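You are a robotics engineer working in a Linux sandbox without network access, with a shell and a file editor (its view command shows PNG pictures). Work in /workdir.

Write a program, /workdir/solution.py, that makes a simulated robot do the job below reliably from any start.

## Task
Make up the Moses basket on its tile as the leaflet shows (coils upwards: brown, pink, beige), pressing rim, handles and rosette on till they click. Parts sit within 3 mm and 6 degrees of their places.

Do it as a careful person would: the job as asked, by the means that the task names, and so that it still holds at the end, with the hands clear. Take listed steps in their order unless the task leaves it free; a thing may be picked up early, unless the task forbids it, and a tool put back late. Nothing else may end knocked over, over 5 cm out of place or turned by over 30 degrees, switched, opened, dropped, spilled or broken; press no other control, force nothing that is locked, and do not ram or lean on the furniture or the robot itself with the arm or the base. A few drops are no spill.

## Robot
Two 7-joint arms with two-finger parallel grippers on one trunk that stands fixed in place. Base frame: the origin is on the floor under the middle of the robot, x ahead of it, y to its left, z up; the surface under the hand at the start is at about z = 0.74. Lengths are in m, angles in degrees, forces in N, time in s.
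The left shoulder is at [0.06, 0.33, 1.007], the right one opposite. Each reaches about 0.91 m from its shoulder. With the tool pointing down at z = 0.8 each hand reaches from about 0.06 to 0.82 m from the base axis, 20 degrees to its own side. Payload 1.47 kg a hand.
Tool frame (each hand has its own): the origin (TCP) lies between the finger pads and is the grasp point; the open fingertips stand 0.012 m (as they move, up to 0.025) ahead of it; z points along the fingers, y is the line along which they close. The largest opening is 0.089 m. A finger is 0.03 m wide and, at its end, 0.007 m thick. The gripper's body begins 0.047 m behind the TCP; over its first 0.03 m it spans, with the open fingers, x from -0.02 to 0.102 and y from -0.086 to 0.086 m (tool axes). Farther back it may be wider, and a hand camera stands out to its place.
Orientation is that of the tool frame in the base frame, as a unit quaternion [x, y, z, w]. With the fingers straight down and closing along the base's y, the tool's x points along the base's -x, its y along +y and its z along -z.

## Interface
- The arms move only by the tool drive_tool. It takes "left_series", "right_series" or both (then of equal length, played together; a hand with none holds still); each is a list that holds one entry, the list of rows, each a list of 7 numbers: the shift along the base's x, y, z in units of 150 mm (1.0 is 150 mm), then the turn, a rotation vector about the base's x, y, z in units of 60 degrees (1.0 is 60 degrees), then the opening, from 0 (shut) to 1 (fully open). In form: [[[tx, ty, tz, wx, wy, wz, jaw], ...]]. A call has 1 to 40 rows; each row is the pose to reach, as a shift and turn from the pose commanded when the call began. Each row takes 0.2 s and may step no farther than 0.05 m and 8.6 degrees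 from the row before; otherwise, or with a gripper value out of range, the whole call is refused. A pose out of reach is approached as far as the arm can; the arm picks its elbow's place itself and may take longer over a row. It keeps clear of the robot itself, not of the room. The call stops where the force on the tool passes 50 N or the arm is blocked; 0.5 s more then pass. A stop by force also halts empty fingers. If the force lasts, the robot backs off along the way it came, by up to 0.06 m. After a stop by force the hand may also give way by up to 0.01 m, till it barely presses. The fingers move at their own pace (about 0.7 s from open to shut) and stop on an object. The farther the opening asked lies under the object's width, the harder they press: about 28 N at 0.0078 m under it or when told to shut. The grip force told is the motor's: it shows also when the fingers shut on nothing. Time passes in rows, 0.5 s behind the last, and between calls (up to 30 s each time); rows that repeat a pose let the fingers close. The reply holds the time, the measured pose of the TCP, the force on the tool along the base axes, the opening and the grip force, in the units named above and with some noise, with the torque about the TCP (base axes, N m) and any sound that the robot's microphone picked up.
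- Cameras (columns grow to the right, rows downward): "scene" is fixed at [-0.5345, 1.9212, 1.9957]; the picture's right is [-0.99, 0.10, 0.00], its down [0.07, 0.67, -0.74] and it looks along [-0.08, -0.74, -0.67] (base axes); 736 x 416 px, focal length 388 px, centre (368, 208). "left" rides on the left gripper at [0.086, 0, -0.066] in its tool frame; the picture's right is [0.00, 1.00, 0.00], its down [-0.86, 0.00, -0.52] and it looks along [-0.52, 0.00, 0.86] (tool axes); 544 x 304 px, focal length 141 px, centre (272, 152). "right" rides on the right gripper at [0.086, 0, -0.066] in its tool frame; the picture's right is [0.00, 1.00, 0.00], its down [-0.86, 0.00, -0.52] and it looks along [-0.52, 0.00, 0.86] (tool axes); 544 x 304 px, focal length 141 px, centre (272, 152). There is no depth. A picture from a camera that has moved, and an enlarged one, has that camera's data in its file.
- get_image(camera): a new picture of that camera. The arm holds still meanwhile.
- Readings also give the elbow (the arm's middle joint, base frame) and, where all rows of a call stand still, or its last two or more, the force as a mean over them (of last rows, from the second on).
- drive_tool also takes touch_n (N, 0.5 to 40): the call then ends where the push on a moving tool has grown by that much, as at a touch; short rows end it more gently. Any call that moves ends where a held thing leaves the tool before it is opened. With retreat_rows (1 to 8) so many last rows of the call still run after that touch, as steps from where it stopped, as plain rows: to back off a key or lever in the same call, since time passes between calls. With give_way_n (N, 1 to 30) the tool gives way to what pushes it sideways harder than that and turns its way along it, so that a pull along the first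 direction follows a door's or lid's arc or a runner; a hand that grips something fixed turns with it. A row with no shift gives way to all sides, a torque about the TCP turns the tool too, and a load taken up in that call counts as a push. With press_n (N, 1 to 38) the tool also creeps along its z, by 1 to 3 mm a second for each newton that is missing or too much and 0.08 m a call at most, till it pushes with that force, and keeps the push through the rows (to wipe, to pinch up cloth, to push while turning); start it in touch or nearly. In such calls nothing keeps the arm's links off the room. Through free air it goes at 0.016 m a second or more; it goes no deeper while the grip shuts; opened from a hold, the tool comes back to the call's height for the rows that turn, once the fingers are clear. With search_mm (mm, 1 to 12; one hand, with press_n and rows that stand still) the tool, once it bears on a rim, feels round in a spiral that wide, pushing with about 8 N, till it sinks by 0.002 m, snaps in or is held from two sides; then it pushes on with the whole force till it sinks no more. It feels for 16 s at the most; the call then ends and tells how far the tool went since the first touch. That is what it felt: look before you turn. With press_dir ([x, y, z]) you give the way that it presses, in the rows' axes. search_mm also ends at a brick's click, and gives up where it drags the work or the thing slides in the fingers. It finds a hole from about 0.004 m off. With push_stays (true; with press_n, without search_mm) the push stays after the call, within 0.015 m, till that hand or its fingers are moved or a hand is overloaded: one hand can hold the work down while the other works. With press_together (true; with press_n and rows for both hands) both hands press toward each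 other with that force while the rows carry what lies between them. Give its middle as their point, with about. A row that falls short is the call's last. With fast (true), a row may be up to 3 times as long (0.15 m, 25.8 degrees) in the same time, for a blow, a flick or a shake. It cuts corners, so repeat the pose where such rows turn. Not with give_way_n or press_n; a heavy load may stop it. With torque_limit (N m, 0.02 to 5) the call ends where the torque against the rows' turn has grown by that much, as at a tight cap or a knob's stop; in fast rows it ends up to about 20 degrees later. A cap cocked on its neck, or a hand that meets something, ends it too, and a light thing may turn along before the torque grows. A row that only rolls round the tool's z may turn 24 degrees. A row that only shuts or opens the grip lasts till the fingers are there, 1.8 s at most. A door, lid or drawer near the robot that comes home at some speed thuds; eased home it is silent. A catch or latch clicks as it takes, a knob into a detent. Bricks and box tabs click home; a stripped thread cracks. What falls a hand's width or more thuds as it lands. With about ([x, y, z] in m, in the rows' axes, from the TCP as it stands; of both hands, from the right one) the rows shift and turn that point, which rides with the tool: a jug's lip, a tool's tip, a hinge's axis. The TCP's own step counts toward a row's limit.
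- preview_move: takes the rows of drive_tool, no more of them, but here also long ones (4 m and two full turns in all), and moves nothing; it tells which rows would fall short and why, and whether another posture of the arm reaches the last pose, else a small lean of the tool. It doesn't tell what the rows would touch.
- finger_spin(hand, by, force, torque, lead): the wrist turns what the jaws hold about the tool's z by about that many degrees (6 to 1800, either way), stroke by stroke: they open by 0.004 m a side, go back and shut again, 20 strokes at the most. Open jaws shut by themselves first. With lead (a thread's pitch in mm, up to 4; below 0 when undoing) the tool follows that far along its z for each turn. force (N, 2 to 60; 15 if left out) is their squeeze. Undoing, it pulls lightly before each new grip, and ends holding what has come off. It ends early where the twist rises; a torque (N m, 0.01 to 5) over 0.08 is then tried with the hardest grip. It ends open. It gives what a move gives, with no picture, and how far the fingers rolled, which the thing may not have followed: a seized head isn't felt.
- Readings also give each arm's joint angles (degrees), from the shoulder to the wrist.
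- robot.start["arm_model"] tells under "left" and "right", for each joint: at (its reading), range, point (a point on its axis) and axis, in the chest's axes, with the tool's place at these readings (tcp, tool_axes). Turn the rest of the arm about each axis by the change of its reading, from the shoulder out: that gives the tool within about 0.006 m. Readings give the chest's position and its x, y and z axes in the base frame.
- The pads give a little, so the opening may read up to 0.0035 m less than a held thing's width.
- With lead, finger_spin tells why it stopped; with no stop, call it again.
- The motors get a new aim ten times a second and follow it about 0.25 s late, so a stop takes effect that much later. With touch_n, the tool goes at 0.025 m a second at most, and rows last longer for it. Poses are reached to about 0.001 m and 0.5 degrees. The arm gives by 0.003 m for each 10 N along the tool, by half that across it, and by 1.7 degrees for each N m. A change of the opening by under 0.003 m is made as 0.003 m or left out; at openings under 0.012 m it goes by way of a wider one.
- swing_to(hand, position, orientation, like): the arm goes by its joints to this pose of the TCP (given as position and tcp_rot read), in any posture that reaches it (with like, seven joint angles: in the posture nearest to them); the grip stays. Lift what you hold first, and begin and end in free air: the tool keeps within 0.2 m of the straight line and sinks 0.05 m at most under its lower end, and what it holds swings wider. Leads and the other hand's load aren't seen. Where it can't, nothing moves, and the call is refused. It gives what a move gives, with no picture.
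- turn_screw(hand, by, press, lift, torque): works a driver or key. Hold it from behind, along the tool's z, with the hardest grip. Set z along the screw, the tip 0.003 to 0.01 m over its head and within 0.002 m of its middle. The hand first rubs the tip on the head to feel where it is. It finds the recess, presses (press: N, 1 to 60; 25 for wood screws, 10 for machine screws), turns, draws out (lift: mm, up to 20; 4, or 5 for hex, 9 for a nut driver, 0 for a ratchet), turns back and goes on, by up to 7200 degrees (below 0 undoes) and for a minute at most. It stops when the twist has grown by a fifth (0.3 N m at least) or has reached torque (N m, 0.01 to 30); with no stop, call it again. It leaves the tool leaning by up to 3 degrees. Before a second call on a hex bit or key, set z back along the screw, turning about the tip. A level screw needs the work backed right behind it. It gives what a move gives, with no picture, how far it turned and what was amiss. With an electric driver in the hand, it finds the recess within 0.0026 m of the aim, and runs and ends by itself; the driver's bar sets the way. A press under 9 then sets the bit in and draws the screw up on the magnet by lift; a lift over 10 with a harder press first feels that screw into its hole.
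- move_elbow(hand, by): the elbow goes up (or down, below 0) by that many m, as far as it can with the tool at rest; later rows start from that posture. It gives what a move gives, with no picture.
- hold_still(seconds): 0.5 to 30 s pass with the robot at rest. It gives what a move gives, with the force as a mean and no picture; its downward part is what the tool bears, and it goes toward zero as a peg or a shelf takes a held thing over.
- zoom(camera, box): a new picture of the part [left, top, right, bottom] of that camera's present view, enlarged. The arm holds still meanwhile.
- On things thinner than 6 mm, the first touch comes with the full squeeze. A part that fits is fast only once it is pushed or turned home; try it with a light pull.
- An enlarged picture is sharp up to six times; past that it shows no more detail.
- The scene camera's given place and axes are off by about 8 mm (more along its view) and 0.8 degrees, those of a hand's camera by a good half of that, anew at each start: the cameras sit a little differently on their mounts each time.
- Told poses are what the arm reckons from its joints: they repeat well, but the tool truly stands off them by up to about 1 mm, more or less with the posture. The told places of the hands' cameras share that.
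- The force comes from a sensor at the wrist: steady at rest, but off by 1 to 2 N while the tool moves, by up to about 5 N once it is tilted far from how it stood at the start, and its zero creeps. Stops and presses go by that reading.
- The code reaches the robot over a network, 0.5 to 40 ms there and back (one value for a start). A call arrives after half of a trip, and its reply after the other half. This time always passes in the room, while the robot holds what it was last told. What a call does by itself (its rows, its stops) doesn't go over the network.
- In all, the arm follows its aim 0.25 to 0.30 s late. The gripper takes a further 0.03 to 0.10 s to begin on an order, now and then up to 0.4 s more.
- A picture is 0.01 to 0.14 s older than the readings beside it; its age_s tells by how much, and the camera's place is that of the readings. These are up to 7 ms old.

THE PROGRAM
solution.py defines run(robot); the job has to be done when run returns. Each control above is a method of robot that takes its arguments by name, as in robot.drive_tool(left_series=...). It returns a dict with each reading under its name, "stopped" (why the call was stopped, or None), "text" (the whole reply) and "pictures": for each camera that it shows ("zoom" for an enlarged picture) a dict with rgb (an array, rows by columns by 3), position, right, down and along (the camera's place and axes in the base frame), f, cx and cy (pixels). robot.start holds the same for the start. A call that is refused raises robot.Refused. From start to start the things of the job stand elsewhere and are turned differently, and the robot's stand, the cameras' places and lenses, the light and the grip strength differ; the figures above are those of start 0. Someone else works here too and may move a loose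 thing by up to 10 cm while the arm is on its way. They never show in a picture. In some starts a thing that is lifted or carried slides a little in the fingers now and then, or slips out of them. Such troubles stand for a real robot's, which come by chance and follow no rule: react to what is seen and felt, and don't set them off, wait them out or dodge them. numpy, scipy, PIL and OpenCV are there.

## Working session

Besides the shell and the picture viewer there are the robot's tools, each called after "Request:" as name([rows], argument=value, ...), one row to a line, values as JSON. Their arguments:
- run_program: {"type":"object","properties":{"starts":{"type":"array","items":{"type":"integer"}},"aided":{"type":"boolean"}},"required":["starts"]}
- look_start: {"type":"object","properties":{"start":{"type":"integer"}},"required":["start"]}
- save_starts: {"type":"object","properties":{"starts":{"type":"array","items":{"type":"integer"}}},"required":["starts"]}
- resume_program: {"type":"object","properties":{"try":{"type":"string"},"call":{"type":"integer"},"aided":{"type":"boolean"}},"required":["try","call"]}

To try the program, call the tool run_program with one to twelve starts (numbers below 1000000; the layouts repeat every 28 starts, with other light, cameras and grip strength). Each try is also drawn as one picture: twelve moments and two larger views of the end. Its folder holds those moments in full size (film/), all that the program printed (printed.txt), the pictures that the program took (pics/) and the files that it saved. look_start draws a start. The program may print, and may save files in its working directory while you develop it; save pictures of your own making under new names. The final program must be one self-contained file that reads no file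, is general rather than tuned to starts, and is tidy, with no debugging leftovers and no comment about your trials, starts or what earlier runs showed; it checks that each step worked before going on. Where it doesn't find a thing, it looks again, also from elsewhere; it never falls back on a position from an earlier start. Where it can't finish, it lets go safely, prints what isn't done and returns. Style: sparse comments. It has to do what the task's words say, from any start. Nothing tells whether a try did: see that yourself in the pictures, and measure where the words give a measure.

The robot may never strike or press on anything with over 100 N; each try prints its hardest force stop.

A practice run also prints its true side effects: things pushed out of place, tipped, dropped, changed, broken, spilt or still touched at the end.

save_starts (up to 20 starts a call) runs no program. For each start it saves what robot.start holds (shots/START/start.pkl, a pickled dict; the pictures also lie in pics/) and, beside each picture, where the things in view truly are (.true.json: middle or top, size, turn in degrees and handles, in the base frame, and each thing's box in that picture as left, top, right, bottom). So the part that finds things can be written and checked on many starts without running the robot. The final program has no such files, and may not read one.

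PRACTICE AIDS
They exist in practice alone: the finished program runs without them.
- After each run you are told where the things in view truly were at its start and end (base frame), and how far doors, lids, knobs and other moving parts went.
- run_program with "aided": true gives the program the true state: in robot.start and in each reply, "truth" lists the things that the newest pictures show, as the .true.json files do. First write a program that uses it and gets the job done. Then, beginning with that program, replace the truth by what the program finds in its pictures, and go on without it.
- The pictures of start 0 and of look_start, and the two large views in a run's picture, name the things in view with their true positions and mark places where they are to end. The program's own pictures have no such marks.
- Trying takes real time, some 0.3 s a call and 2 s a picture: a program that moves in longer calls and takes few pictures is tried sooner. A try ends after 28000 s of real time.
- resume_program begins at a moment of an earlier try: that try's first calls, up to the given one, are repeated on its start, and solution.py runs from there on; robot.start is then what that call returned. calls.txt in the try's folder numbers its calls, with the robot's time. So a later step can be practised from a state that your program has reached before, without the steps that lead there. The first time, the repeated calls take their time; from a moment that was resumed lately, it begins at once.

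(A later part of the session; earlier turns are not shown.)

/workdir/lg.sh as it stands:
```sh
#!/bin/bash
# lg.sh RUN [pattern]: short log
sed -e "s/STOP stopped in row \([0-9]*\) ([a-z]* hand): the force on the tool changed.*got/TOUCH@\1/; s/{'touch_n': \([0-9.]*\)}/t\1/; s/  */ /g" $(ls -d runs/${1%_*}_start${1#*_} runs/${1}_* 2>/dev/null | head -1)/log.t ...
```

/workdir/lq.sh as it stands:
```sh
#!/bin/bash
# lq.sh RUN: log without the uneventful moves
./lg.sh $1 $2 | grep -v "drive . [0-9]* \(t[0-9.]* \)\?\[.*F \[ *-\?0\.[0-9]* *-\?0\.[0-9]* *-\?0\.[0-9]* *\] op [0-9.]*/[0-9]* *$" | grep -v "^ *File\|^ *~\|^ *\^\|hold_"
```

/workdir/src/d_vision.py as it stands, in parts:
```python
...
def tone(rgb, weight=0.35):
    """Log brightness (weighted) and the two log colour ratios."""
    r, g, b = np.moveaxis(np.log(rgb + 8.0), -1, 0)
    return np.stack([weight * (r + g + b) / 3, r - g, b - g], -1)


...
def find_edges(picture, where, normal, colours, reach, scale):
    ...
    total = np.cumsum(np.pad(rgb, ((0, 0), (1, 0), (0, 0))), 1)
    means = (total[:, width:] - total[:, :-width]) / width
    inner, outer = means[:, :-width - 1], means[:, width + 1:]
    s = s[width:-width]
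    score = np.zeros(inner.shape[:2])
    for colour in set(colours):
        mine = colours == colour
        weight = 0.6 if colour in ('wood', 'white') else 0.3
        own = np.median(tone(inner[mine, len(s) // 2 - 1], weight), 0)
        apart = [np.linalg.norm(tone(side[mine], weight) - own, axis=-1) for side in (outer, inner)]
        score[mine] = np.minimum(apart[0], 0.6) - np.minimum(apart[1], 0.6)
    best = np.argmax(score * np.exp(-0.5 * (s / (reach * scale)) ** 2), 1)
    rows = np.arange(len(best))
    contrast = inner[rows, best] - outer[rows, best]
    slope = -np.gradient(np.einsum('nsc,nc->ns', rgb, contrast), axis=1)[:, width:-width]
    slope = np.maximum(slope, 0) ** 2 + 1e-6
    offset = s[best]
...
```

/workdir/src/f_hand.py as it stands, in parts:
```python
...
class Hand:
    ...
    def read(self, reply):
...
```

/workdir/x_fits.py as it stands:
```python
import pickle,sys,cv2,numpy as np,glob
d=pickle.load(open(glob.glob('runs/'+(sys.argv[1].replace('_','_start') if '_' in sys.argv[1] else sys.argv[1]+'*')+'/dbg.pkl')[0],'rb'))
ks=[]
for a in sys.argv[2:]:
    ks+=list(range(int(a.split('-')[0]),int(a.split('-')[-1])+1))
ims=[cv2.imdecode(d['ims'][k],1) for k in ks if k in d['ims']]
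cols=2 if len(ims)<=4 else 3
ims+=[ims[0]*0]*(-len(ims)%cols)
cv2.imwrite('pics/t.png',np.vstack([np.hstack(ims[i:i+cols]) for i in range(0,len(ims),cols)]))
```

View /workdir/pics/t.png

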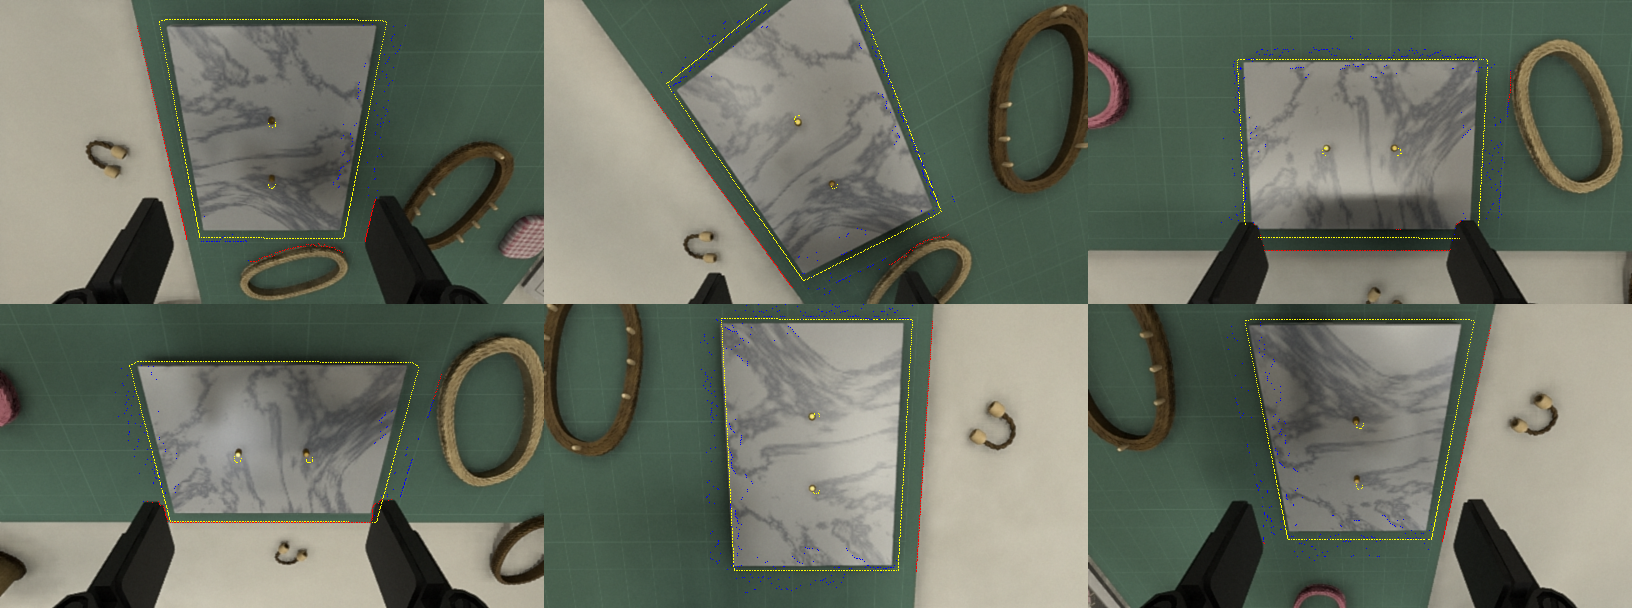

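```bash
cd /workdir && python - <<'EOF'
def sub(f,a,b,n=1):
    s=open(f).read();assert s.count(a)>=1,(f,a);open(f,'w').write(s.replace(a,b) if n==0 else s.replace(a,b,n))
sub('src/d_vision.py',"""        own = np.median(tone(inner[mine, len(s) // 2 - 1], weight), 0)""","""        own = np.median(tone(inner[mine, 0 if colour in ('marble', 'green') else len(s) // 2 - 1], weight), 0)""")
EOF
cat > sub.py <<'EOF'
def sub(f,a,b,n=1):
    f=f if '/' in f or '.' in f else __import__('glob').glob(f'src/{f}_*.py')[0]
    s=open(f).read();assert s.count(a)>=1,(f,a);open(f,'w').write(s.replace(a,b) if n==0 else s.replace(a,b,n))
def cut(f,a,b,new):
    """replace from a up to (not including) b"""
    f=f if '/' in f or '.' in f else __import__('glob').glob(f'src/{f}_*.py')[0]
    s=open(f).read();i=s.index(a);j=s.index(b,i+1) if b else len(s);open(f,'w').write(s[:i]+new+s[j:])
EOF
for r in 024_1 024_6; do echo $r; ./lq.sh $r | grep -v "refine\|TOUCH\|held off\| take " | sed -n '/add lining/,$p' | cut -c1-130| head -48; done
```

```text
024_1
== add lining #64
 plan lining (573.0 67.8 748.8 y13.0 t0.0) ('right', 'pitch', 0.0, 'width 44.0', True)
 #65 121.6s drive l 5 [ 597.8 -129.7 903.5] F [ 0.1 -0.3 -0.1] op 88.8/0 ['left hand out of reach, approached as far as the arm ca
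 plan lining (573.1 67.8 748.5 y14.2 t0.3) ('right', 'pitch', 0.0, 'width 44.0', True)
 #75 139.1s drive r 2 [572.9 68. 791.1] F [-0.8 -0.6 2.7] op 39.9/4 
 #76 140.2s drive r 2 [573. 68.1 791.1] F [0. 0. 2.6] op 37.6/7 
 fit_on right #77
 fit005 follow (599.3 -130.4 758.8 y-90.0 t0.0) d [ 0. 0.18 -0. ] [-0. 0. 0.04] q 1.00
 fit006 gauge (599.1 -129.9 771.0 y-89.6 t0.3) d [-1. 0.04 -0.01] [ 0.02 -0.18 0.21] q 0.10
 fit007 gauge (598.5 -124.2 766.0 y-89.5 t0.8) d [-5.72 -0.5 -5.02] [-0.48 -0.18 0.1 ] q 0.31
 NOTE short 0.04850055207739068 of 5.0 off [0.07 0.17]
 fit008 follow (599.2 -130.2 758.8 y-90.0 t0.0) d [-0.19 -0.07 -0. ] [-0. 0. -0.01] q 0.92
 fit009 inspect (598.9 -133.1 758.8 y-93.1 t0.3) d [ 2.95 -0.33 -0.06] [-0.25 0.04 -3.1 ] q 0.45
 NOTE seated lining [ 2.95 -0.33 -0.06] [-0.25 0.04 -3.1 ] 0.45182724252491696
== add brown coil #89
 plan brown coil (419.1 -263.4 739.8 y98.0 t0.0) ('right', 'pitch', 0.0, 'width 53.6', True)
 plan brown coil (419.6 -262.7 740.1 y97.2 t0.3) ('right', 'pitch', 0.0, 'width 53.6', True)
 fit_on right #99
 fit013 follow (599.2 -129.3 758.8 y-89.9 t0.0) d [-0.87 -0.02 -0. ] [-0. 0. 0.04] q 0.94
 fit014 follow (598.5 -131.3 758.8 y-95.3 t0.3) d [-0.91 -0.39 0.01] [-0.01 0.02 -2.32] q 0.41
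 fit015 gauge (598.7 -135.8 803.1 y-92.7 t1.1) d [ 1.39 -0.12 -2.61] [-0.01 -1.14 0.22] q 0.70
 fit016 gauge (598.7 -135.7 802.6 y-92.8 t1.1) d [-0.13 -0. -0.47] [ 0.26 0.01 -0.04] q 0.80
 NOTE short 5.47603799779095 of 34.6 off [0.04 0. ]
 NOTE short 5.576037997790939 of 34.6 off [-0.06 0.6 ]
 NOTE short 5.676037997790928 of 34.6 off [0.14 0.3 ]
 fit017 follow (599.2 -130.3 758.8 y-90.0 t0.0) d [ 1. -0.01 -0. ] [-0. 0. -0.04] q 0.97
 fit018 follow (598.6 -131.9 758.8 y-91.0 t0.3) d [-1.3 -0.36 0. ] [-0. -0.01 2.08] q 0.41
 fit019 inspect (598.2 -131.7 763.7 y-92.3 t0.2) d [-1.54 -0.76 0.06] [ 0.03 -0.11 0.8 ] q 0.69
 NOTE seated brown coil [-1.54 -0.76 0.06] [ 0.03 -0.11 0.8 ] 0.6923076923076923
== add pink coil #119
 plan pink coil (673.1 45.1 748.8 y90.0 t0.0) ('left', 'pitch', 0, 'width 55.4', False)
 plan pink coil (674.8 45.6 749.3 y90.0 t0.2) ('left', 'pitch', 0, 'width 55.4', False)
 lay_down left #130
 fit023 gauge (673.9 45.8 779.5 y89.8 t0.4) d [1.26 0.13 0.57] [-0.04 -0.28 -0.07] q 0.98
 fit024 gauge (673.9 45.8 779.5 y89.9 t0.3) d [-0.05 0. 0.08] [-0.12 0.06 0.06] q 0.98
 plan pink coil (440.0 -40.0 739.8 y150.0 t0.0) ('right', 'pitch', 0.0, 'width 55.4', True)
 plan pink coil (439.2 -42.0 740.1 y149.8 t0.3) ('right', 'pitch', 0.0, 'width 55.4', True)
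 fit_on right #146
 fit028 follow (599.3 -130.3 758.8 y-90.0 t0.0) d [-0.03 0.16 -0. ] [-0. 0. -0.01] q 0.96
 fit029 follow (598.3 -131.8 758.8 y-92.0 t0.3) d [-1.36 -0.81 -0. ] [ 0.01 -0. 1.1 ] q 0.39
 fit030 gauge (599.3 -134.3 806.1 y-92.9 t0.5) d [ 0.35 -0.04 0.21] [0.05 0.14 0.08] q 0.98
 fit031 gauge (599.3 -134.4 806.1 y-92.8 t0.5) d [ 0.02 -0. 0.02] [ 0.04 -0.01 0.02] q 0.98
 NOTE short 5.374031369035248 of 25.6 off [0.08 0.33]
 NOTE short 5.17403136903527 of 25.6 off [0.18 0.33]
 NOTE short 5.574031369035226 of 25.6 off [-0.42 1.23]
 fit032 follow (599.3 -130.6 758.8 y-90.0 t0.0) d [ 0.3 -0.01 -0. ] [-0. 0. -0.02] q 0.97
 fit033 follow (598.7 -133.8 758.8 y-91.9 t0.3) d [ 0.27 -0.29 0. ] [ 0. -0. 1.15] q 0.47
 fit034 inspect (599.2 -133.4 772.7 y-92.9 t0.2) d [-0.12 0.13 0.07] [ 0.03 -0.06 0.19] q 0.59
024_6
== add lining #64
 plan lining (506.6 337.6 746.2 y170.9 t7.5) ('left', 'pitch', 0.0, 'width 44.0', True)
 plan lining (507.3 337.8 746.1 y171.9 t9.7) ('left', 'pitch', 0.0, 'width 44.0', True)
 #73 130.4s drive l 2 [500.7 337.7 787.9] F [-0.3 0.1 1.4] op 38.8/3 
 #74 131.4s drive l 2 [500.7 337.7 787.9] F [-1.3 0.2 3. ] op 36.5/7 
 fit_on left #75
 fit005 follow (599.2 19.6 759.1 y-89.7 t0.0) d [-0.01 0.1 0. ] [-0. -0. 0.11] q 0.98
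 fit006 gauge (598.4 20.4 770.4 y-90.0 t0.5) d [-0.9 0.11 -0.14] [ 0.02 -0.68 -0.38] q 0.15
 fit007 gauge (598.8 22.7 767.0 y-87.9 t5.4) d [-2.4 0.36 -3.36] [0.82 5.88 2.13] q 0.25
 NOTE short 3.1316117844296665 of 5.0 off [-0.37 0.12]
 NOTE short 2.4316117844297436 of 5.0 off [-0.27 -0.18]
 fit008 follow (599.4 19.6 759.1 y-89.8 t0.0) d [ 0.02 0.2 -0. ] [ 0. -0. -0.06] q 0.91
 fit009 inspect (597.6 20.5 759.7 y-92.6 t0.2) d [-0.89 -1.81 0.57] [-0.15 0.17 -2.81] q 0.59
 NOTE seated lining [-0.89 -1.81 0.57] [-0.15 0.17 -2.81] 0.5915032679738562
== add brown coil #91
 plan brown coil (495.1 -188.5 745.6 y17.1 t6.0) ('right', 'pitch', 0.0, 'width 53.6', True)
 plan brown coil (495.0 -188.7 745.9 y18.1 t6.4) ('right', 'pitch', 0.0, 'width 53.6', True)
 fit_on right #102
 fit013 follow (598.9 19.8 759.1 y-89.9 t0.0) d [-0.2 -0.46 0. ] [ 0. -0. -0.05] q 0.98
 fit014 follow (597.3 20.6 759.7 y-92.9 t0.2) d [0.11 0.17 0.02] [-0. 0.02 -0.25] q 0.61
 fit015 gauge (596.1 18.2 807.4 y-92.6 t1.2) d [ 1.19 -0.67 0.62] [-0.33 -0.8 0.01] q 0.79
 fit016 gauge (596.1 18.2 807.5 y-92.7 t1.3) d [0.03 0. 0.08] [-0.16 -0.08 -0.05] q 0.80
 NOTE short 23.396135521264515 of 34.6 off [-0.03 0.2 ]
 NOTE short 24.596135521264607 of 34.6 off [1.27 0.2 ]
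 #113 189.9s drive r 3 [598.1 21.5 812.3] F [1.1 1.7 0.3] op 53.6/5 
 NOTE short 24.696135521264594 of 34.6 off [0.37 0.1 ]
 fit017 follow (598.9 19.4 759.1 y-89.9 t0.0) d [ 0.43 -0.03 0. ] [ 0. -0. -0.01] q 0.95
 fit018 follow (597.6 20.0 759.7 y-93.3 t0.2) d [ 0.19 0.36 -0. ] [ 0.01 -0.01 -0.34] q 0.64
 fit019 inspect (599.0 20.7 764.6 y-95.3 t0.3) d [-0.85 1.37 -0.02] [-0.02 0.08 -2.07] q 0.42
 NOTE seated brown coil [-0.85 1.37 -0.02] [-0.02 0.08 -2.07] 0.4222222222222222
== add pink coil #121
 plan pink coil (755.6 242.7 749.1 y135.0 t0.0) ('left', 'pitch', 0.0, 'width 55.4', True)
 plan pink coil (755.7 242.6 749.7 y134.8 t0.0) ('left', 'pitch', 0.0, 'width 55.4', True)
 fit_on left #132
 fit023 follow (599.4 18.4 759.1 y-89.8 t0.0) d [1.02 0.51 0. ] [ 0. -0. 0.04] q 0.88
 fit024 follow (598.4 20.4 759.7 y-92.2 t0.2) d [-1.49 0.21 0. ] [-0.01 0.01 1.05] q 0.51
 fit025 gauge (597.2 19.9 805.9 y-92.8 t0.7) d [-0.77 -0.34 0.01] [0.02 0.41 0.11] q 0.92
 fit026 gauge (597.2 19.9 805.9 y-92.8 t0.7) d [ 0.01 -0.02 0.01] [ 0.17 -0.01 0.09] q 0.92
 NOTE short 22.225398092515892 of 25.6 off [ 0.9 -0.2]
 NOTE short 21.12539809251579 of 25.6 off [ 0.7 -0.1]
 NOTE short 18.72539809251583 of 25.6 off [1.1 0.1]
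 fit027 follow (599.0 19.4 759.1 y-89.8 t0.0) d [-0.97 -0.41 -0. ] [ 0. -0. -0.02] q 0.94
 fit028 follow (598.1 18.9 759.7 y-92.9 t0.2) d [ 0.97 0.48 -0. ] [ 0. -0.01 0.36] q 0.58
 fit029 inspect (595.9 20.2 773.7 y-87.1 t0.2) d [-1.21 -2.31 0.03] [ 0.01 -0.04 5.76] q 0.43
 NOTE seated pink coil [-1.21 -2.31 0.03] [ 0.01 -0.04 5.76] 0.43317972350230416
== add beige coil #152
 plan beige coil (672.3 -132.8 749.1 y75.0 t0.0) ('right', 'pitch', 0.0, 'width 57.1', True)
 plan beige coil (673.1 -133.0 750.1 y77.2 t0.7) ('right', 'pitch', 0.0, 'width 57.1', True)
```

```bash
cd /workdir && ./lq.sh 024_10 | grep -v "refine\|TOUCH\| take " | sed -n '/add lining/,/add hood/p' | grep "NOTE\|==\|gauge\|snap" | cut -c1-120;  ./lq.sh 024_10 | grep -v "refine\| take " | sed -n '/add hood/,$p' | cut -c1-140 | head -150
```

```text
== add lining #64
 fit006 gauge (548.4 -29.2 770.8 y-89.0 t0.2) d [ 0.02 -0.01 -0.09] [ 0.02 -0.29 0.49] q 0.09
 fit007 gauge (548.5 -30.8 768.6 y-86.4 t6.5) d [ 1.6 0.08 -2.18] [ 0.07 -6.29 2.6 ] q 0.26
 NOTE short 6.95298213730422 of 5.0 off [0.33 0.16]
 NOTE short 8.452982137304165 of 5.0 off [ 0.13 -0.64]
 NOTE short 7.152982137304198 of 5.0 off [0.53 0.36]
 NOTE short 7.452982137304165 of 5.0 off [-0.57 -0.14]
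 NOTE short 8.152982137304198 of 5.0 off [ 0.53 -0.04]
 fit009 gauge (548.2 -30.3 769.5 y-91.4 t0.7) d [ 0.92 -0.52 -1.31] [-0.53 0.49 -1.43] q 0.67
 fit010 gauge (548.4 -30.5 767.3 y-92.3 t2.8) d [ 0.19 0.32 -2.11] [ 0.14 -2.82 -0.9 ] q 0.96
 NOTE short 4.250957204146144 of 5.0 off [ 0.39 -0.92]
 NOTE short 0.5509572041462185 of 5.0 off [-0.43 -0.41]
 NOTE seated lining [ 0.34 -0.07 -0.09] [-0.05 -0.4 -0.42] 0.8892857142857142
== add brown coil #115
 fit018 gauge (548.4 -29.5 805.9 y-90.5 t0.6) d [ 0.2 -0.14 -0.07] [0.33 0. 0.03] q 0.87
 fit019 gauge (548.4 -29.5 805.9 y-90.3 t1.0) d [ 0.04 -0.03 0.05] [ 0.45 -0.05 0.19] q 0.88
 NOTE short 26.15668130544224 of 34.6 off [0.24 0.48]
 NOTE short 26.45668130544232 of 34.6 off [ 0.04 -0.32]
 NOTE short 26.556681305442307 of 34.6 off [0.24 0.78]
 NOTE seated brown coil [ 0.18 -0.19 0.17] [ 0.01 -0.05 -0.1 ] 0.8311111111111111
== add pink coil #145
 NOTE LOST the pink coil slipped out
 fit031 gauge (548.1 -27.8 805.9 y-90.0 t0.7) d [-1.12 0.02 -0.34] [0.83 0.39 0.15] q 0.97
 fit032 gauge (548.1 -27.8 806.0 y-89.6 t1.6) d [ 0.03 -0.05 0.03] [ 0.86 -0.02 0.35] q 0.96
 NOTE short 18.469977855085084 of 25.6 off [ 0.43 -0.4 ]
 NOTE short 18.569977855085074 of 25.6 off [ 0.03 -0.1 ]
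 NOTE short 18.469977855085084 of 25.6 off [0.33 0. ]
 NOTE seated pink coil [0.49 0.03 0.18] [ 0.01 -0.04 0.55] 0.946969696969697
== add beige coil #217
 fit041 gauge (549.0 -28.6 806.0 y-90.4 t0.2) d [-0.84 -0.12 -0.98] [ 0.01 0.11 -0.08] q 0.93
 fit042 gauge (549.0 -28.5 805.8 y-90.3 t0.2) d [-0.07 -0.01 -0.11] [0.15 0.09 0.05] q 0.94
 NOTE short 7.220816618046522 of 16.6 off [ 0.1 -0.47]
 NOTE short 7.120816618046533 of 16.6 off [0.3 0.83]
 NOTE short 7.220816618046522 of 16.6 off [ 0.7 -0.27]
 NOTE seated beige coil [-0.72 0.37 0.23] [ 0.02 0.55 -0.14] 0.9153846153846154
== add rim #247
 fit049 gauge (704.1 -8.9 780.0 y-35.9 t0.3) d [ 1.29 0.17 -0.21] [ 0. -0.02 0.38] q 0.33
 fit050 gauge (713.9 -15.6 769.2 y-36.3 t5.6) d [ 11.94 0.32 -10.74] [-0.33 -5.91 -0.37] q 0.69
 fit056 gauge (548.8 -27.5 807.1 y-89.8 t0.5) d [-1.25 -0.21 0.68] [0.02 0.11 0.16] q 0.77
 fit057 gauge (548.7 -27.6 807.2 y-89.7 t0.6) d [ 0.03 -0.02 0.08] [ 0.26 -0.07 0.09] q 0.80
 NOTE short 1.9406636181805714 of 7.450000000000003 off [ 0.32 -0.18]
 NOTE seated rim [ 0.26 -0.43 1.16] [-0.25 0.74 -1.47] 0.8082901554404145
 #307 495.4s drive r 6 [548.3 -29.2 827.1] F [-1.1 0.3 25.6] op 48.1/8 ['heard: snap']
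 NOTE seated rim [ 0.73 -0.62 0.56] [ 0.07 0.23 -1.26] 0.8826530612244898
== add mattress #313
 fit069 gauge (550.5 -28.5 813.0 y-88.1 t0.2) d [ 0.24 -0.01 0.43] [0.04 0.51 0.3 ] q 1.00
 fit070 gauge (550.5 -28.6 813.1 y-88.1 t0.1) d [0.1 0. 0.11] [ 0.01 -0.12 -0. ] q 1.00
 NOTE short 29.164922721351516 of 34.5 off [ 0.22 -0.19]
 NOTE seated mattress [-0.14 -1.14 -0.01] [-0.03 -0.02 0.16] 0.9864864864864865
== add quilt #339
 fit077 gauge (749.6 -197.1 780.0 y8.2 t0.3) d [-0.09 -0.3 -0.25] [ 0.11 0.03 -0.09] q 1.00
 fit078 gauge (749.5 -196.6 779.5 y8.1 t0.7) d [-0.05 0.49 -0.53] [ 0.64 -0.06 -0.05] q 1.00
 fit084 gauge (549.7 -37.3 813.4 y-88.5 t0.5) d [-0.21 -0.13 -0.08] [0.11 0.05 0.24] q 0.95
 fit085 gauge (549.7 -37.2 813.2 y-88.4 t0.4) d [-0.17 0. -0.2 ] [0.18 0.23 0.08] q 0.96
 NOTE short 19.856930143118177 of 15.899999999999997 off [-0.05 0.07]
 NOTE seated quilt [-1.36 -1.39 -0.04] [-0.03 0.04 -0.87] 0.6206896551724138
== add pillow #381
 fit094 gauge (549.7 -0.9 812.6 y-88.2 t2.2) d [-0.15 -0.04 0.74] [0.02 2.38 0.29] q 1.00
 fit095 gauge (549.7 -1.8 813.3 y-87.9 t1.5) d [0.81 0.04 0.72] [-0. -0.69 0.33] q 1.00
 NOTE short 20.066238357450803 of 15.899999999999997 off [ 0.3 -0.09]
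 NOTE seated pillow [ 1.52 -0.38 0.01] [ 0.02 0.01 -0.34] 0.3546511627906977
== add hood #408
== add hood #408
 plan hood (712.1 -296.4 749.4 y64.0 t4.0) ('right', 'pitch', 0.0, 'width 54.9', True)
 plan hood (711.4 -295.7 750.1 y63.2 t4.3) ('right', 'pitch', 0.0, 'width 54.9', True)
 fit_on right #419
 fit102 follow (549.7 -29.0 759.3 y-89.7 t0.0) d [-0.7 0.48 -0. ] [0. 0. 0.35] q 0.98
 fit103 follow (550.1 -29.1 792.0 y-89.9 t0.1) d [-0.04 -0.04 0.03] [-0. 0.02 0.01] q 0.89
 fit104 gauge (549.0 -2.6 812.8 y-88.9 t2.3) d [ 0.21 -0.17 -0.01] [ 0.02 -1.91 1.08] q 0.83
 fit105 gauge (549.1 -2.5 812.3 y-88.9 t8.3) d [-0.05 0.11 -0.51] [ 0.35 -6. 0.05] q 0.84
 held off by [-0.87 0.28 -0.28] [ 0.07 2.16 -1.01]
 #427 668.4s drive r 13 t2.5 [550. 1.2 830.2] F [0.1 0.1 0.8] op 54.8/5 TOUCH@4 
 NOTE short 7.267002119143218 of 6.100000000000001 off [-0.31 0.1 ]
 #431 673.5s drive r 13 t2.5 [550.5 2.5 830.6] F [0.2 0. 0.5] op 54.8/5 TOUCH@4 
 NOTE short 7.667002119143174 of 6.100000000000001 off [0.19 0.4 ]
 #435 680.3s drive r 13 t2.5 [550.8 -0.1 824. ] F [0. 0. 0.2] op 54.8/5 TOUCH@11 
 NOTE short 1.0670021191431234 of 6.100000000000001 off [ 0.49 -0.2 ]
 fit106 follow (549.9 -29.1 759.3 y-89.7 t0.0) d [0.15 0.19 0. ] [ 0. -0. 0.01] q 0.95
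 fit107 follow (549.8 -29.0 792.0 y-89.8 t0.1) d [-0.2 -0.55 0.01] [-0.01 -0.01 0.08] q 0.83
 fit108 inspect (549.7 -1.2 799.7 y-90.4 t0.1) d [-0.82 0.08 0.16] [ 0.08 0.12 -0.56] q 0.63
 NOTE seated hood [-0.82 0.08 0.16] [ 0.08 0.12 -0.56] 0.6282722513089005
== add first handle #441
 plan first handle (510.8 -263.5 754.3 y19.0 t97.0) ('right', 'pitch', 0, 'width 28.2', True)
 plan first handle (510.6 -263.3 755.2 y17.4 t97.8) ('right', 'pitch', 0, 'width 28.2', True)
 #450 699.5s drive r 2 [ 509.2 -259.1 778.2] F [-0.6 0.1 2.6] op 26.1/16 
 #451 700.3s drive r 6 [ 508.5 -259.2 789.4] F [0. 0.1 0.3] op 26.4/0 STOP stopped in row 2 (right hand): the held thing left the tool; the 
 NOTE LOST the first handle slipped out
 overview #451
 survey first handle (507.8 -265.8 754.3 y22.0 t97.0); second handle (493.5 69.9 754.3 y-178.0 t97.0); rosette (782.8 208.9 749.4 y-8.0 t0.0
 plan first handle (507.8 -265.8 754.3 y22.0 t97.0) ('right', 'pitch', 0, 'width 28.2', True)
 plan first handle (507.6 -264.9 755.1 y21.4 t97.9) ('right', 'pitch', 0, 'width 28.2', True)
 hand_over right #493
 fit115 gauge (506.7 -264.5 785.7 y-157.9 t98.1) d [-0.05 0.02 0.65] [-0.11 -0.9 -0.54] q 0.89
 fit116 gauge (507.3 -265.3 784.5 y-157.9 t97.6) d [-0.18 0.96 1.17] [ 0.48 0.26 -1.71] q 0.94
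 held off by [-0.35 0.14 0.17] [ 0.56 0.41 -1.04]
 #495 759.1s drive r 26 [428.2 -70.8 802.1] F [-0.5 0.1 0.2] op 26.1/0 STOP stopped in row 24 (right hand): the held thing left the tool; th
 NOTE LOST the first handle slipped out
 overview #495
 survey first handle (493.9 70.3 754.3 y-178.0 t97.0); second handle (386.5 -35.7 745.3 y49.0 t97.0); rosette (782.1 208.5 749.4 y8.0 t0.0);
 plan first handle (493.9 70.3 754.3 y-178.0 t97.0) ('left', 'pitch', 22, 'width 28.2', False)
 plan first handle (494.4 71.8 754.9 y-178.3 t98.0) ('left', 'pitch', 22, 'width 28.2', False)
 #538 815.1s drive l 2 [494.2 79.9 779.4] F [ 0.5 -0.2 0.3] op 28.4/0 STOP stopped in row 2 (left hand): the held thing left the tool; the c
 #539 817.1s drive l 2 [494.7 79.9 780.6] F [ 0.3 -0.5 0.6] op 22.9/1 STOP stopped in row 2 (left hand): the held thing left the tool; the c
 lay_down left #541
 fit120 gauge (494.2 71.2 784.0 y-178.7 t98.5) d [ 0.12 0.57 -1.4 ] [-0.06 -0.38 -0.16] q 0.57
 fit121 gauge (494.3 69.3 783.6 y-178.8 t99.1) d [-0.09 -0.68 -1.76] [ 0.62 -0.15 -0.14] q 0.52
 held off by [-0.29 -0.04 1.32] [0.22 0.08 0.34]
 #544 827.3s drive l 15 t3 [515.7 99.9 781. ] F [ 0. -0.4 -0.1] op 22.9/16 TOUCH@14 
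 plan first handle (506.3 100.0 754.3 y90.0 t97.0) ('left', 'pitch', 0, 'width 28.2', True)
 plan first handle (500.9 100.7 755.1 y90.4 t97.9) ('left', 'pitch', 0, 'width 28.2', True)
 #555 845.0s drive l 2 [497. 100.8 779.4] F [0.5 0. 2.7] op 27.5/17 
 hand_over left #556
 fit125 gauge (501.5 101.8 783.5 y-88.9 t96.5) d [-0.18 -0. 1.59] [ 1.58 -0.83 -0.84] q 0.89
 fit126 gauge (501.3 101.8 783.6 y-88.9 t96.1) d [-0.1 -0.07 -0.19] [ 0.4 0.17 -1.4 ] q 0.95
 held off by [-0.81 0.36 1.59] [ 0.68 -1.22 -0.56]
 #558 853.9s drive l 27 [448.4 50. 830.4] F [ 0.1 -1. -0.9] op 27.5/17 
 #559 857.9s drive l 22 [436.9 38.4 830.5] F [ 0.4 -0.2 -0.3] op 26.4/0 STOP stopped in row 17 (left hand): the held thing left the tool; th
 NOTE LOST the first handle slipped out
 overview #559
 survey first handle (386.4 -36.3 745.3 y51.0 t97.0); second handle (494.8 -55.7 764.1 y167.0 t96.7); rosette (782.2 208.6 749.4 y-6.0 t0.0)
 plan first handle (386.4 -36.3 745.3 y51.0 t97.0) ('right', 'pitch', 0, 'width 28.2', True)
 plan first handle (387.2 -36.3 745.8 y51.0 t97.7) ('right', 'pitch', 0, 'width 28.2', True)
 hand_over right #599
 fit130 gauge (386.9 -36.3 776.1 y-129.2 t98.5) d [-0.12 -0.06 1.53] [-0.85 -0.68 0.25] q 0.93
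 fit131 gauge (387.6 -36.9 775.2 y-129.1 t98.4) d [0.01 0.76 0.96] [ 0.06 -0.17 0.5 ] q 0.96
 held off by [-1.77 -0.08 -0.09] [-0.31 0.89 -0.68]
 fit132 gauge (399.1 20.1 787.2 y0.6 t55.1) d [-0.06 0.39 0.07] [0.96 0.09 0.11] q 0.94
 fit133 gauge (399.0 20.8 787.1 y0.7 t54.6) d [-0.01 0.54 0.46] [0.52 0.05 0.23] q 0.92
 held off by [-1.48 -0.05 0.41] [-0.42 -0.07 -0.58]
 fit134 hand_over (398.9 21.2 786.0 y0.6 t55.1) d [-0.7 1.68 0.72] [-0.07 -0.02 -0.29] q 0.91
 #611 931.2s drive l 2 [399.5 49.6 805.8] F [ 0.4 -1.6 1.3] op 3.5/25 
 fit_on left #615
 fit135 follow (549.7 -29.5 759.3 y-90.0 t0.0) d [ 0.37 -0.18 -0. ] [ 0. 0. -0.37] q 0.98
 fit136 follow (549.8 -29.7 792.0 y-89.9 t0.1) d [0.28 0.21 0. ] [ 0.02 -0.01 0.31] q 0.68
 fit137 gauge (576.3 -30.5 811.7 y-89.9 t0.3) d [ 1.36 -0.08 -0.1 ] [-0.03 -0.11 -0.23] q 0.95
 fit138 gauge (576.3 -30.9 812.0 y-90.0 t0.9) d [ 0.37 -0.01 0.29] [-0.01 -0.58 -0.1 ] q 0.95
 held off by [ 0.29 0.11 -0.53] [ 0.05 -0.19 0.21]
 #623 953.3s drive l 13 t2.5 [576.3 -29.8 835.5] F [ 0.1 -0.6 0.3] op 3.5/25 TOUCH@11 
 NOTE short 1.1692989265424947 of 6.100000000000001 off [ 0.38 -0.54]
 #624 955.0s drive l 6 [576.1 -29.9 835.4] F [ 0.4 -0.4 2.5] op 3.5/26 
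 #625 956.8s drive l 6 [576. -29.6 835.3] F [ 0.4 -0.8 4.8] op 3.5/26 
 #626 958.5s drive l 6 [576.8 -29.8 835. ] F [ 0. -0.4 7.2] op 3.5/25 
 #627 960.3s drive l 6 [576.5 -29.6 834. ] F [0.1 0.2 8.8] op 3.5/26 ['heard: snap']
 #628 961.8s drive l 5 [576.6 -29.9 834.3] F [ 0.3 -0.4 2.4] op 3.5/26 
 fit139 follow (549.4 -29.2 759.3 y-90.1 t0.0) d [-0.3 -0.28 -0. ] [ 0. 0. -0.04] q 0.97
 fit140 follow (549.6 -29.8 792.0 y-90.2 t0.1) d [ 0.42 0.15 -0. ] [ 0.01 -0.02 -0.27] q 0.81
 fit141 inspect (575.7 -30.1 799.6 y-89.9 t0.2) d [0.2 0.05 0.07] [-0.2 -0.08 0.3 ] q 0.84
 NOTE seated first handle [0.2 0.05 0.07] [-0.2 -0.08 0.3 ] 0.8383233532934131
== add second handle #634
 plan second handle (494.8 -55.7 764.1 y167.0 t96.7) None
END cpu 88 clock 971.4 calls 636
```

```bash
cd /workdir && for r in 013_17 016_17 024_1 024_3 024_6 024_10; do echo $r takes $(./lg.sh $r | grep -c " take "); ./lg.sh $r | grep -B3 "left the tool" | cut -c1-110; done 2>&1 | head -70; python x_fits.py 024_10 49 50 116 120 126 133 134 104 108
```

```text
013_17 takes 8
016_17 takes 13
 fit069 gauge (553.3 -1.4 811.1 y-90.6 t0.2) d [ 0.06 -0.13 -0.47] [-0.06 -0.12 1.17] q 0.82
 held off by [0.27 0.11 1.08] [-0.23 0. -1.05]
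 #320 515.2s drive r 6 [552.7 3.8 834.2] F [-3.7 0.9 10.6] op 54.7/6 
 #321 517.6s drive r 13 t4 [553.1 0. 816.8] F [-0.3 0. -0.2] op 52.4/0 STOP stopped in row 11 (right hand): th
024_1 takes 13
 #386 628.2s drive r 8 t5 [ 725.1 -239. 772. ] F [0.6 0.6 0.4] op 71.6/0 
 #387 629.4s drive r 2 [ 725.1 -239. 772. ] F [0.4 0.7 0.5] op 60.7/0 
 #388 630.4s drive r 2 [ 725. -239. 773.1] F [0.2 0.6 0.6] op 52.8/14 
 #389 631.0s drive r 6 [ 725. -238.9 782.3] F [0.6 0.9 0.6] op 57.8/2 STOP stopped in row 2 (right hand): the 
024_3 takes 3
024_6 takes 13
024_10 takes 18
 #155 249.0s drive l 2 [602.7 131.2 773. ] F [-0.1 0.2 0.1] op 55.1/6 
 #156 250.8s drive l 6 [602.7 131.5 802.8] F [-0.1 0.2 -0.2] op 55.1/6 
 fit_on left #156
 #157 255.8s drive l 27 [529.7 41.2 835.3] F [ 0.1 0.1 -0.2] op 52.8/0 STOP stopped in row 22 (left hand): the
--
 #306 493.7s drive r 6 [548.5 -29. 828. ] F [ 0.2 0.5 23.3] op 47.6/7 
 #307 495.4s drive r 6 [548.3 -29.2 827.1] F [-1.1 0.3 25.6] op 48.1/8 ['heard: snap']
 #308 497.8s drive r 9 [550. -28.6 828.2] F [-0.8 -0.4 4.2] op 45.2/1 
 #309 498.7s drive r 8 [549.8 -28.9 840.7] F [0.1 0.1 0.2] op 44.7/0 STOP stopped in row 3 (right hand): the h
--
 #448 697.4s drive r 7 t5 [ 508.9 -259.1 777.7] F [0. 0.1 0.3] op 36.5/0 
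 #449 698.6s drive r 2 [ 508.9 -259.1 777.7] F [-0.1 0.2 0.3] op 29.6/0 
 #450 699.5s drive r 2 [ 509.2 -259.1 778.2] F [-0.6 0.1 2.6] op 26.1/16 
 #451 700.3s drive r 6 [ 508.5 -259.2 789.4] F [0. 0.1 0.3] op 26.4/0 STOP stopped in row 2 (right hand): the 
--
 fit115 gauge (506.7 -264.5 785.7 y-157.9 t98.1) d [-0.05 0.02 0.65] [-0.11 -0.9 -0.54] q 0.89
 fit116 gauge (507.3 -265.3 784.5 y-157.9 t97.6) d [-0.18 0.96 1.17] [ 0.48 0.26 -1.71] q 0.94
 held off by [-0.35 0.14 0.17] [ 0.56 0.41 -1.04]
 #495 759.1s drive r 26 [428.2 -70.8 802.1] F [-0.5 0.1 0.2] op 26.1/0 STOP stopped in row 24 (right hand): th
--
 #535 810.5s drive l 1 [494.4 88.8 793.3] F [ 0.1 0. -0.4] op 36.5/0 
 #536 812.7s drive l 8 t5 [494.6 80.4 779.3] F [ 0.1 -0.2 0. ] op 36.5/0 
 #537 813.9s drive l 2 [494.5 80.4 779.3] F [ 0.1 -0.3 0. ] op 29.6/0 
 #538 815.1s drive l 2 [494.2 79.9 779.4] F [ 0.5 -0.2 0.3] op 28.4/0 STOP stopped in row 2 (left hand): the h
 #539 817.1s drive l 2 [494.7 79.9 780.6] F [ 0.3 -0.5 0.6] op 22.9/1 STOP stopped in row 2 (left hand): the h
--
 fit126 gauge (501.3 101.8 783.6 y-88.9 t96.1) d [-0.1 -0.07 -0.19] [ 0.4 0.17 -1.4 ] q 0.95
 held off by [-0.81 0.36 1.59] [ 0.68 -1.22 -0.56]
 #558 853.9s drive l 27 [448.4 50. 830.4] F [ 0.1 -1. -0.9] op 27.5/17 
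 #559 857.9s drive l 22 [436.9 38.4 830.5] F [ 0.4 -0.2 -0.3] op 26.4/0 STOP stopped in row 17 (left hand): th
```

View /workdir/pics/t.png

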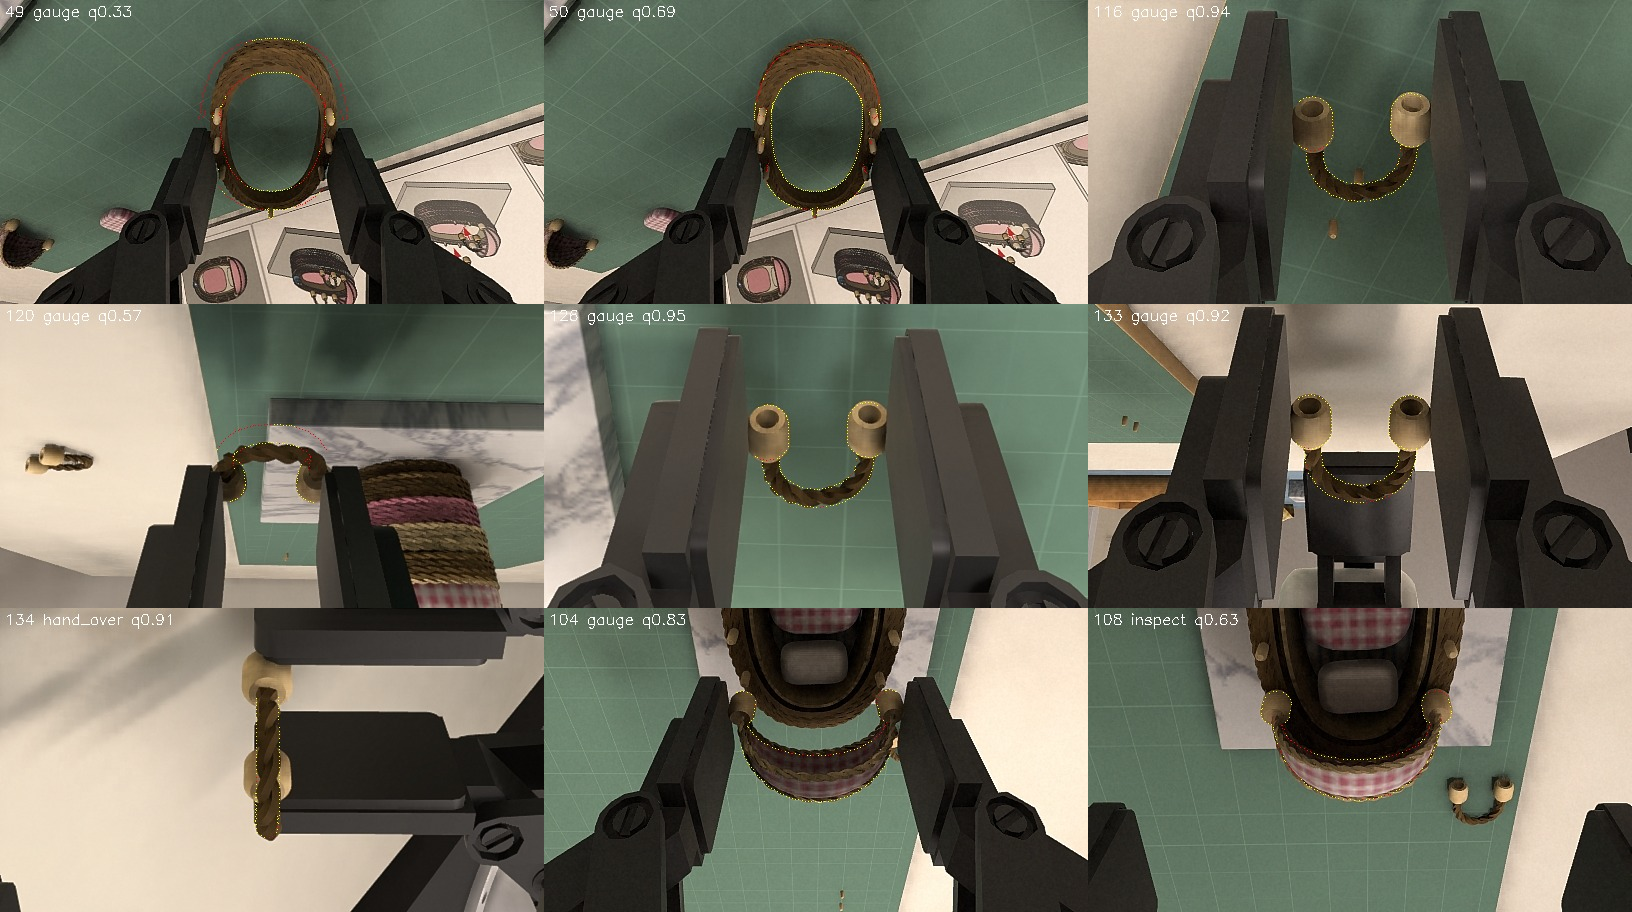

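```bash
cd /workdir && wc -l src/*.py
```

```text
   86 src/a_head.py
   28 src/b2_gripper.py
   62 src/b_kin.py
  106 src/c_shapes.py
  194 src/d_vision.py
  279 src/e_parts.py
  142 src/f_hand.py
   67 src/g_grips.py
  153 src/h_plan.py
  437 src/i_job.py
 1554 total
```

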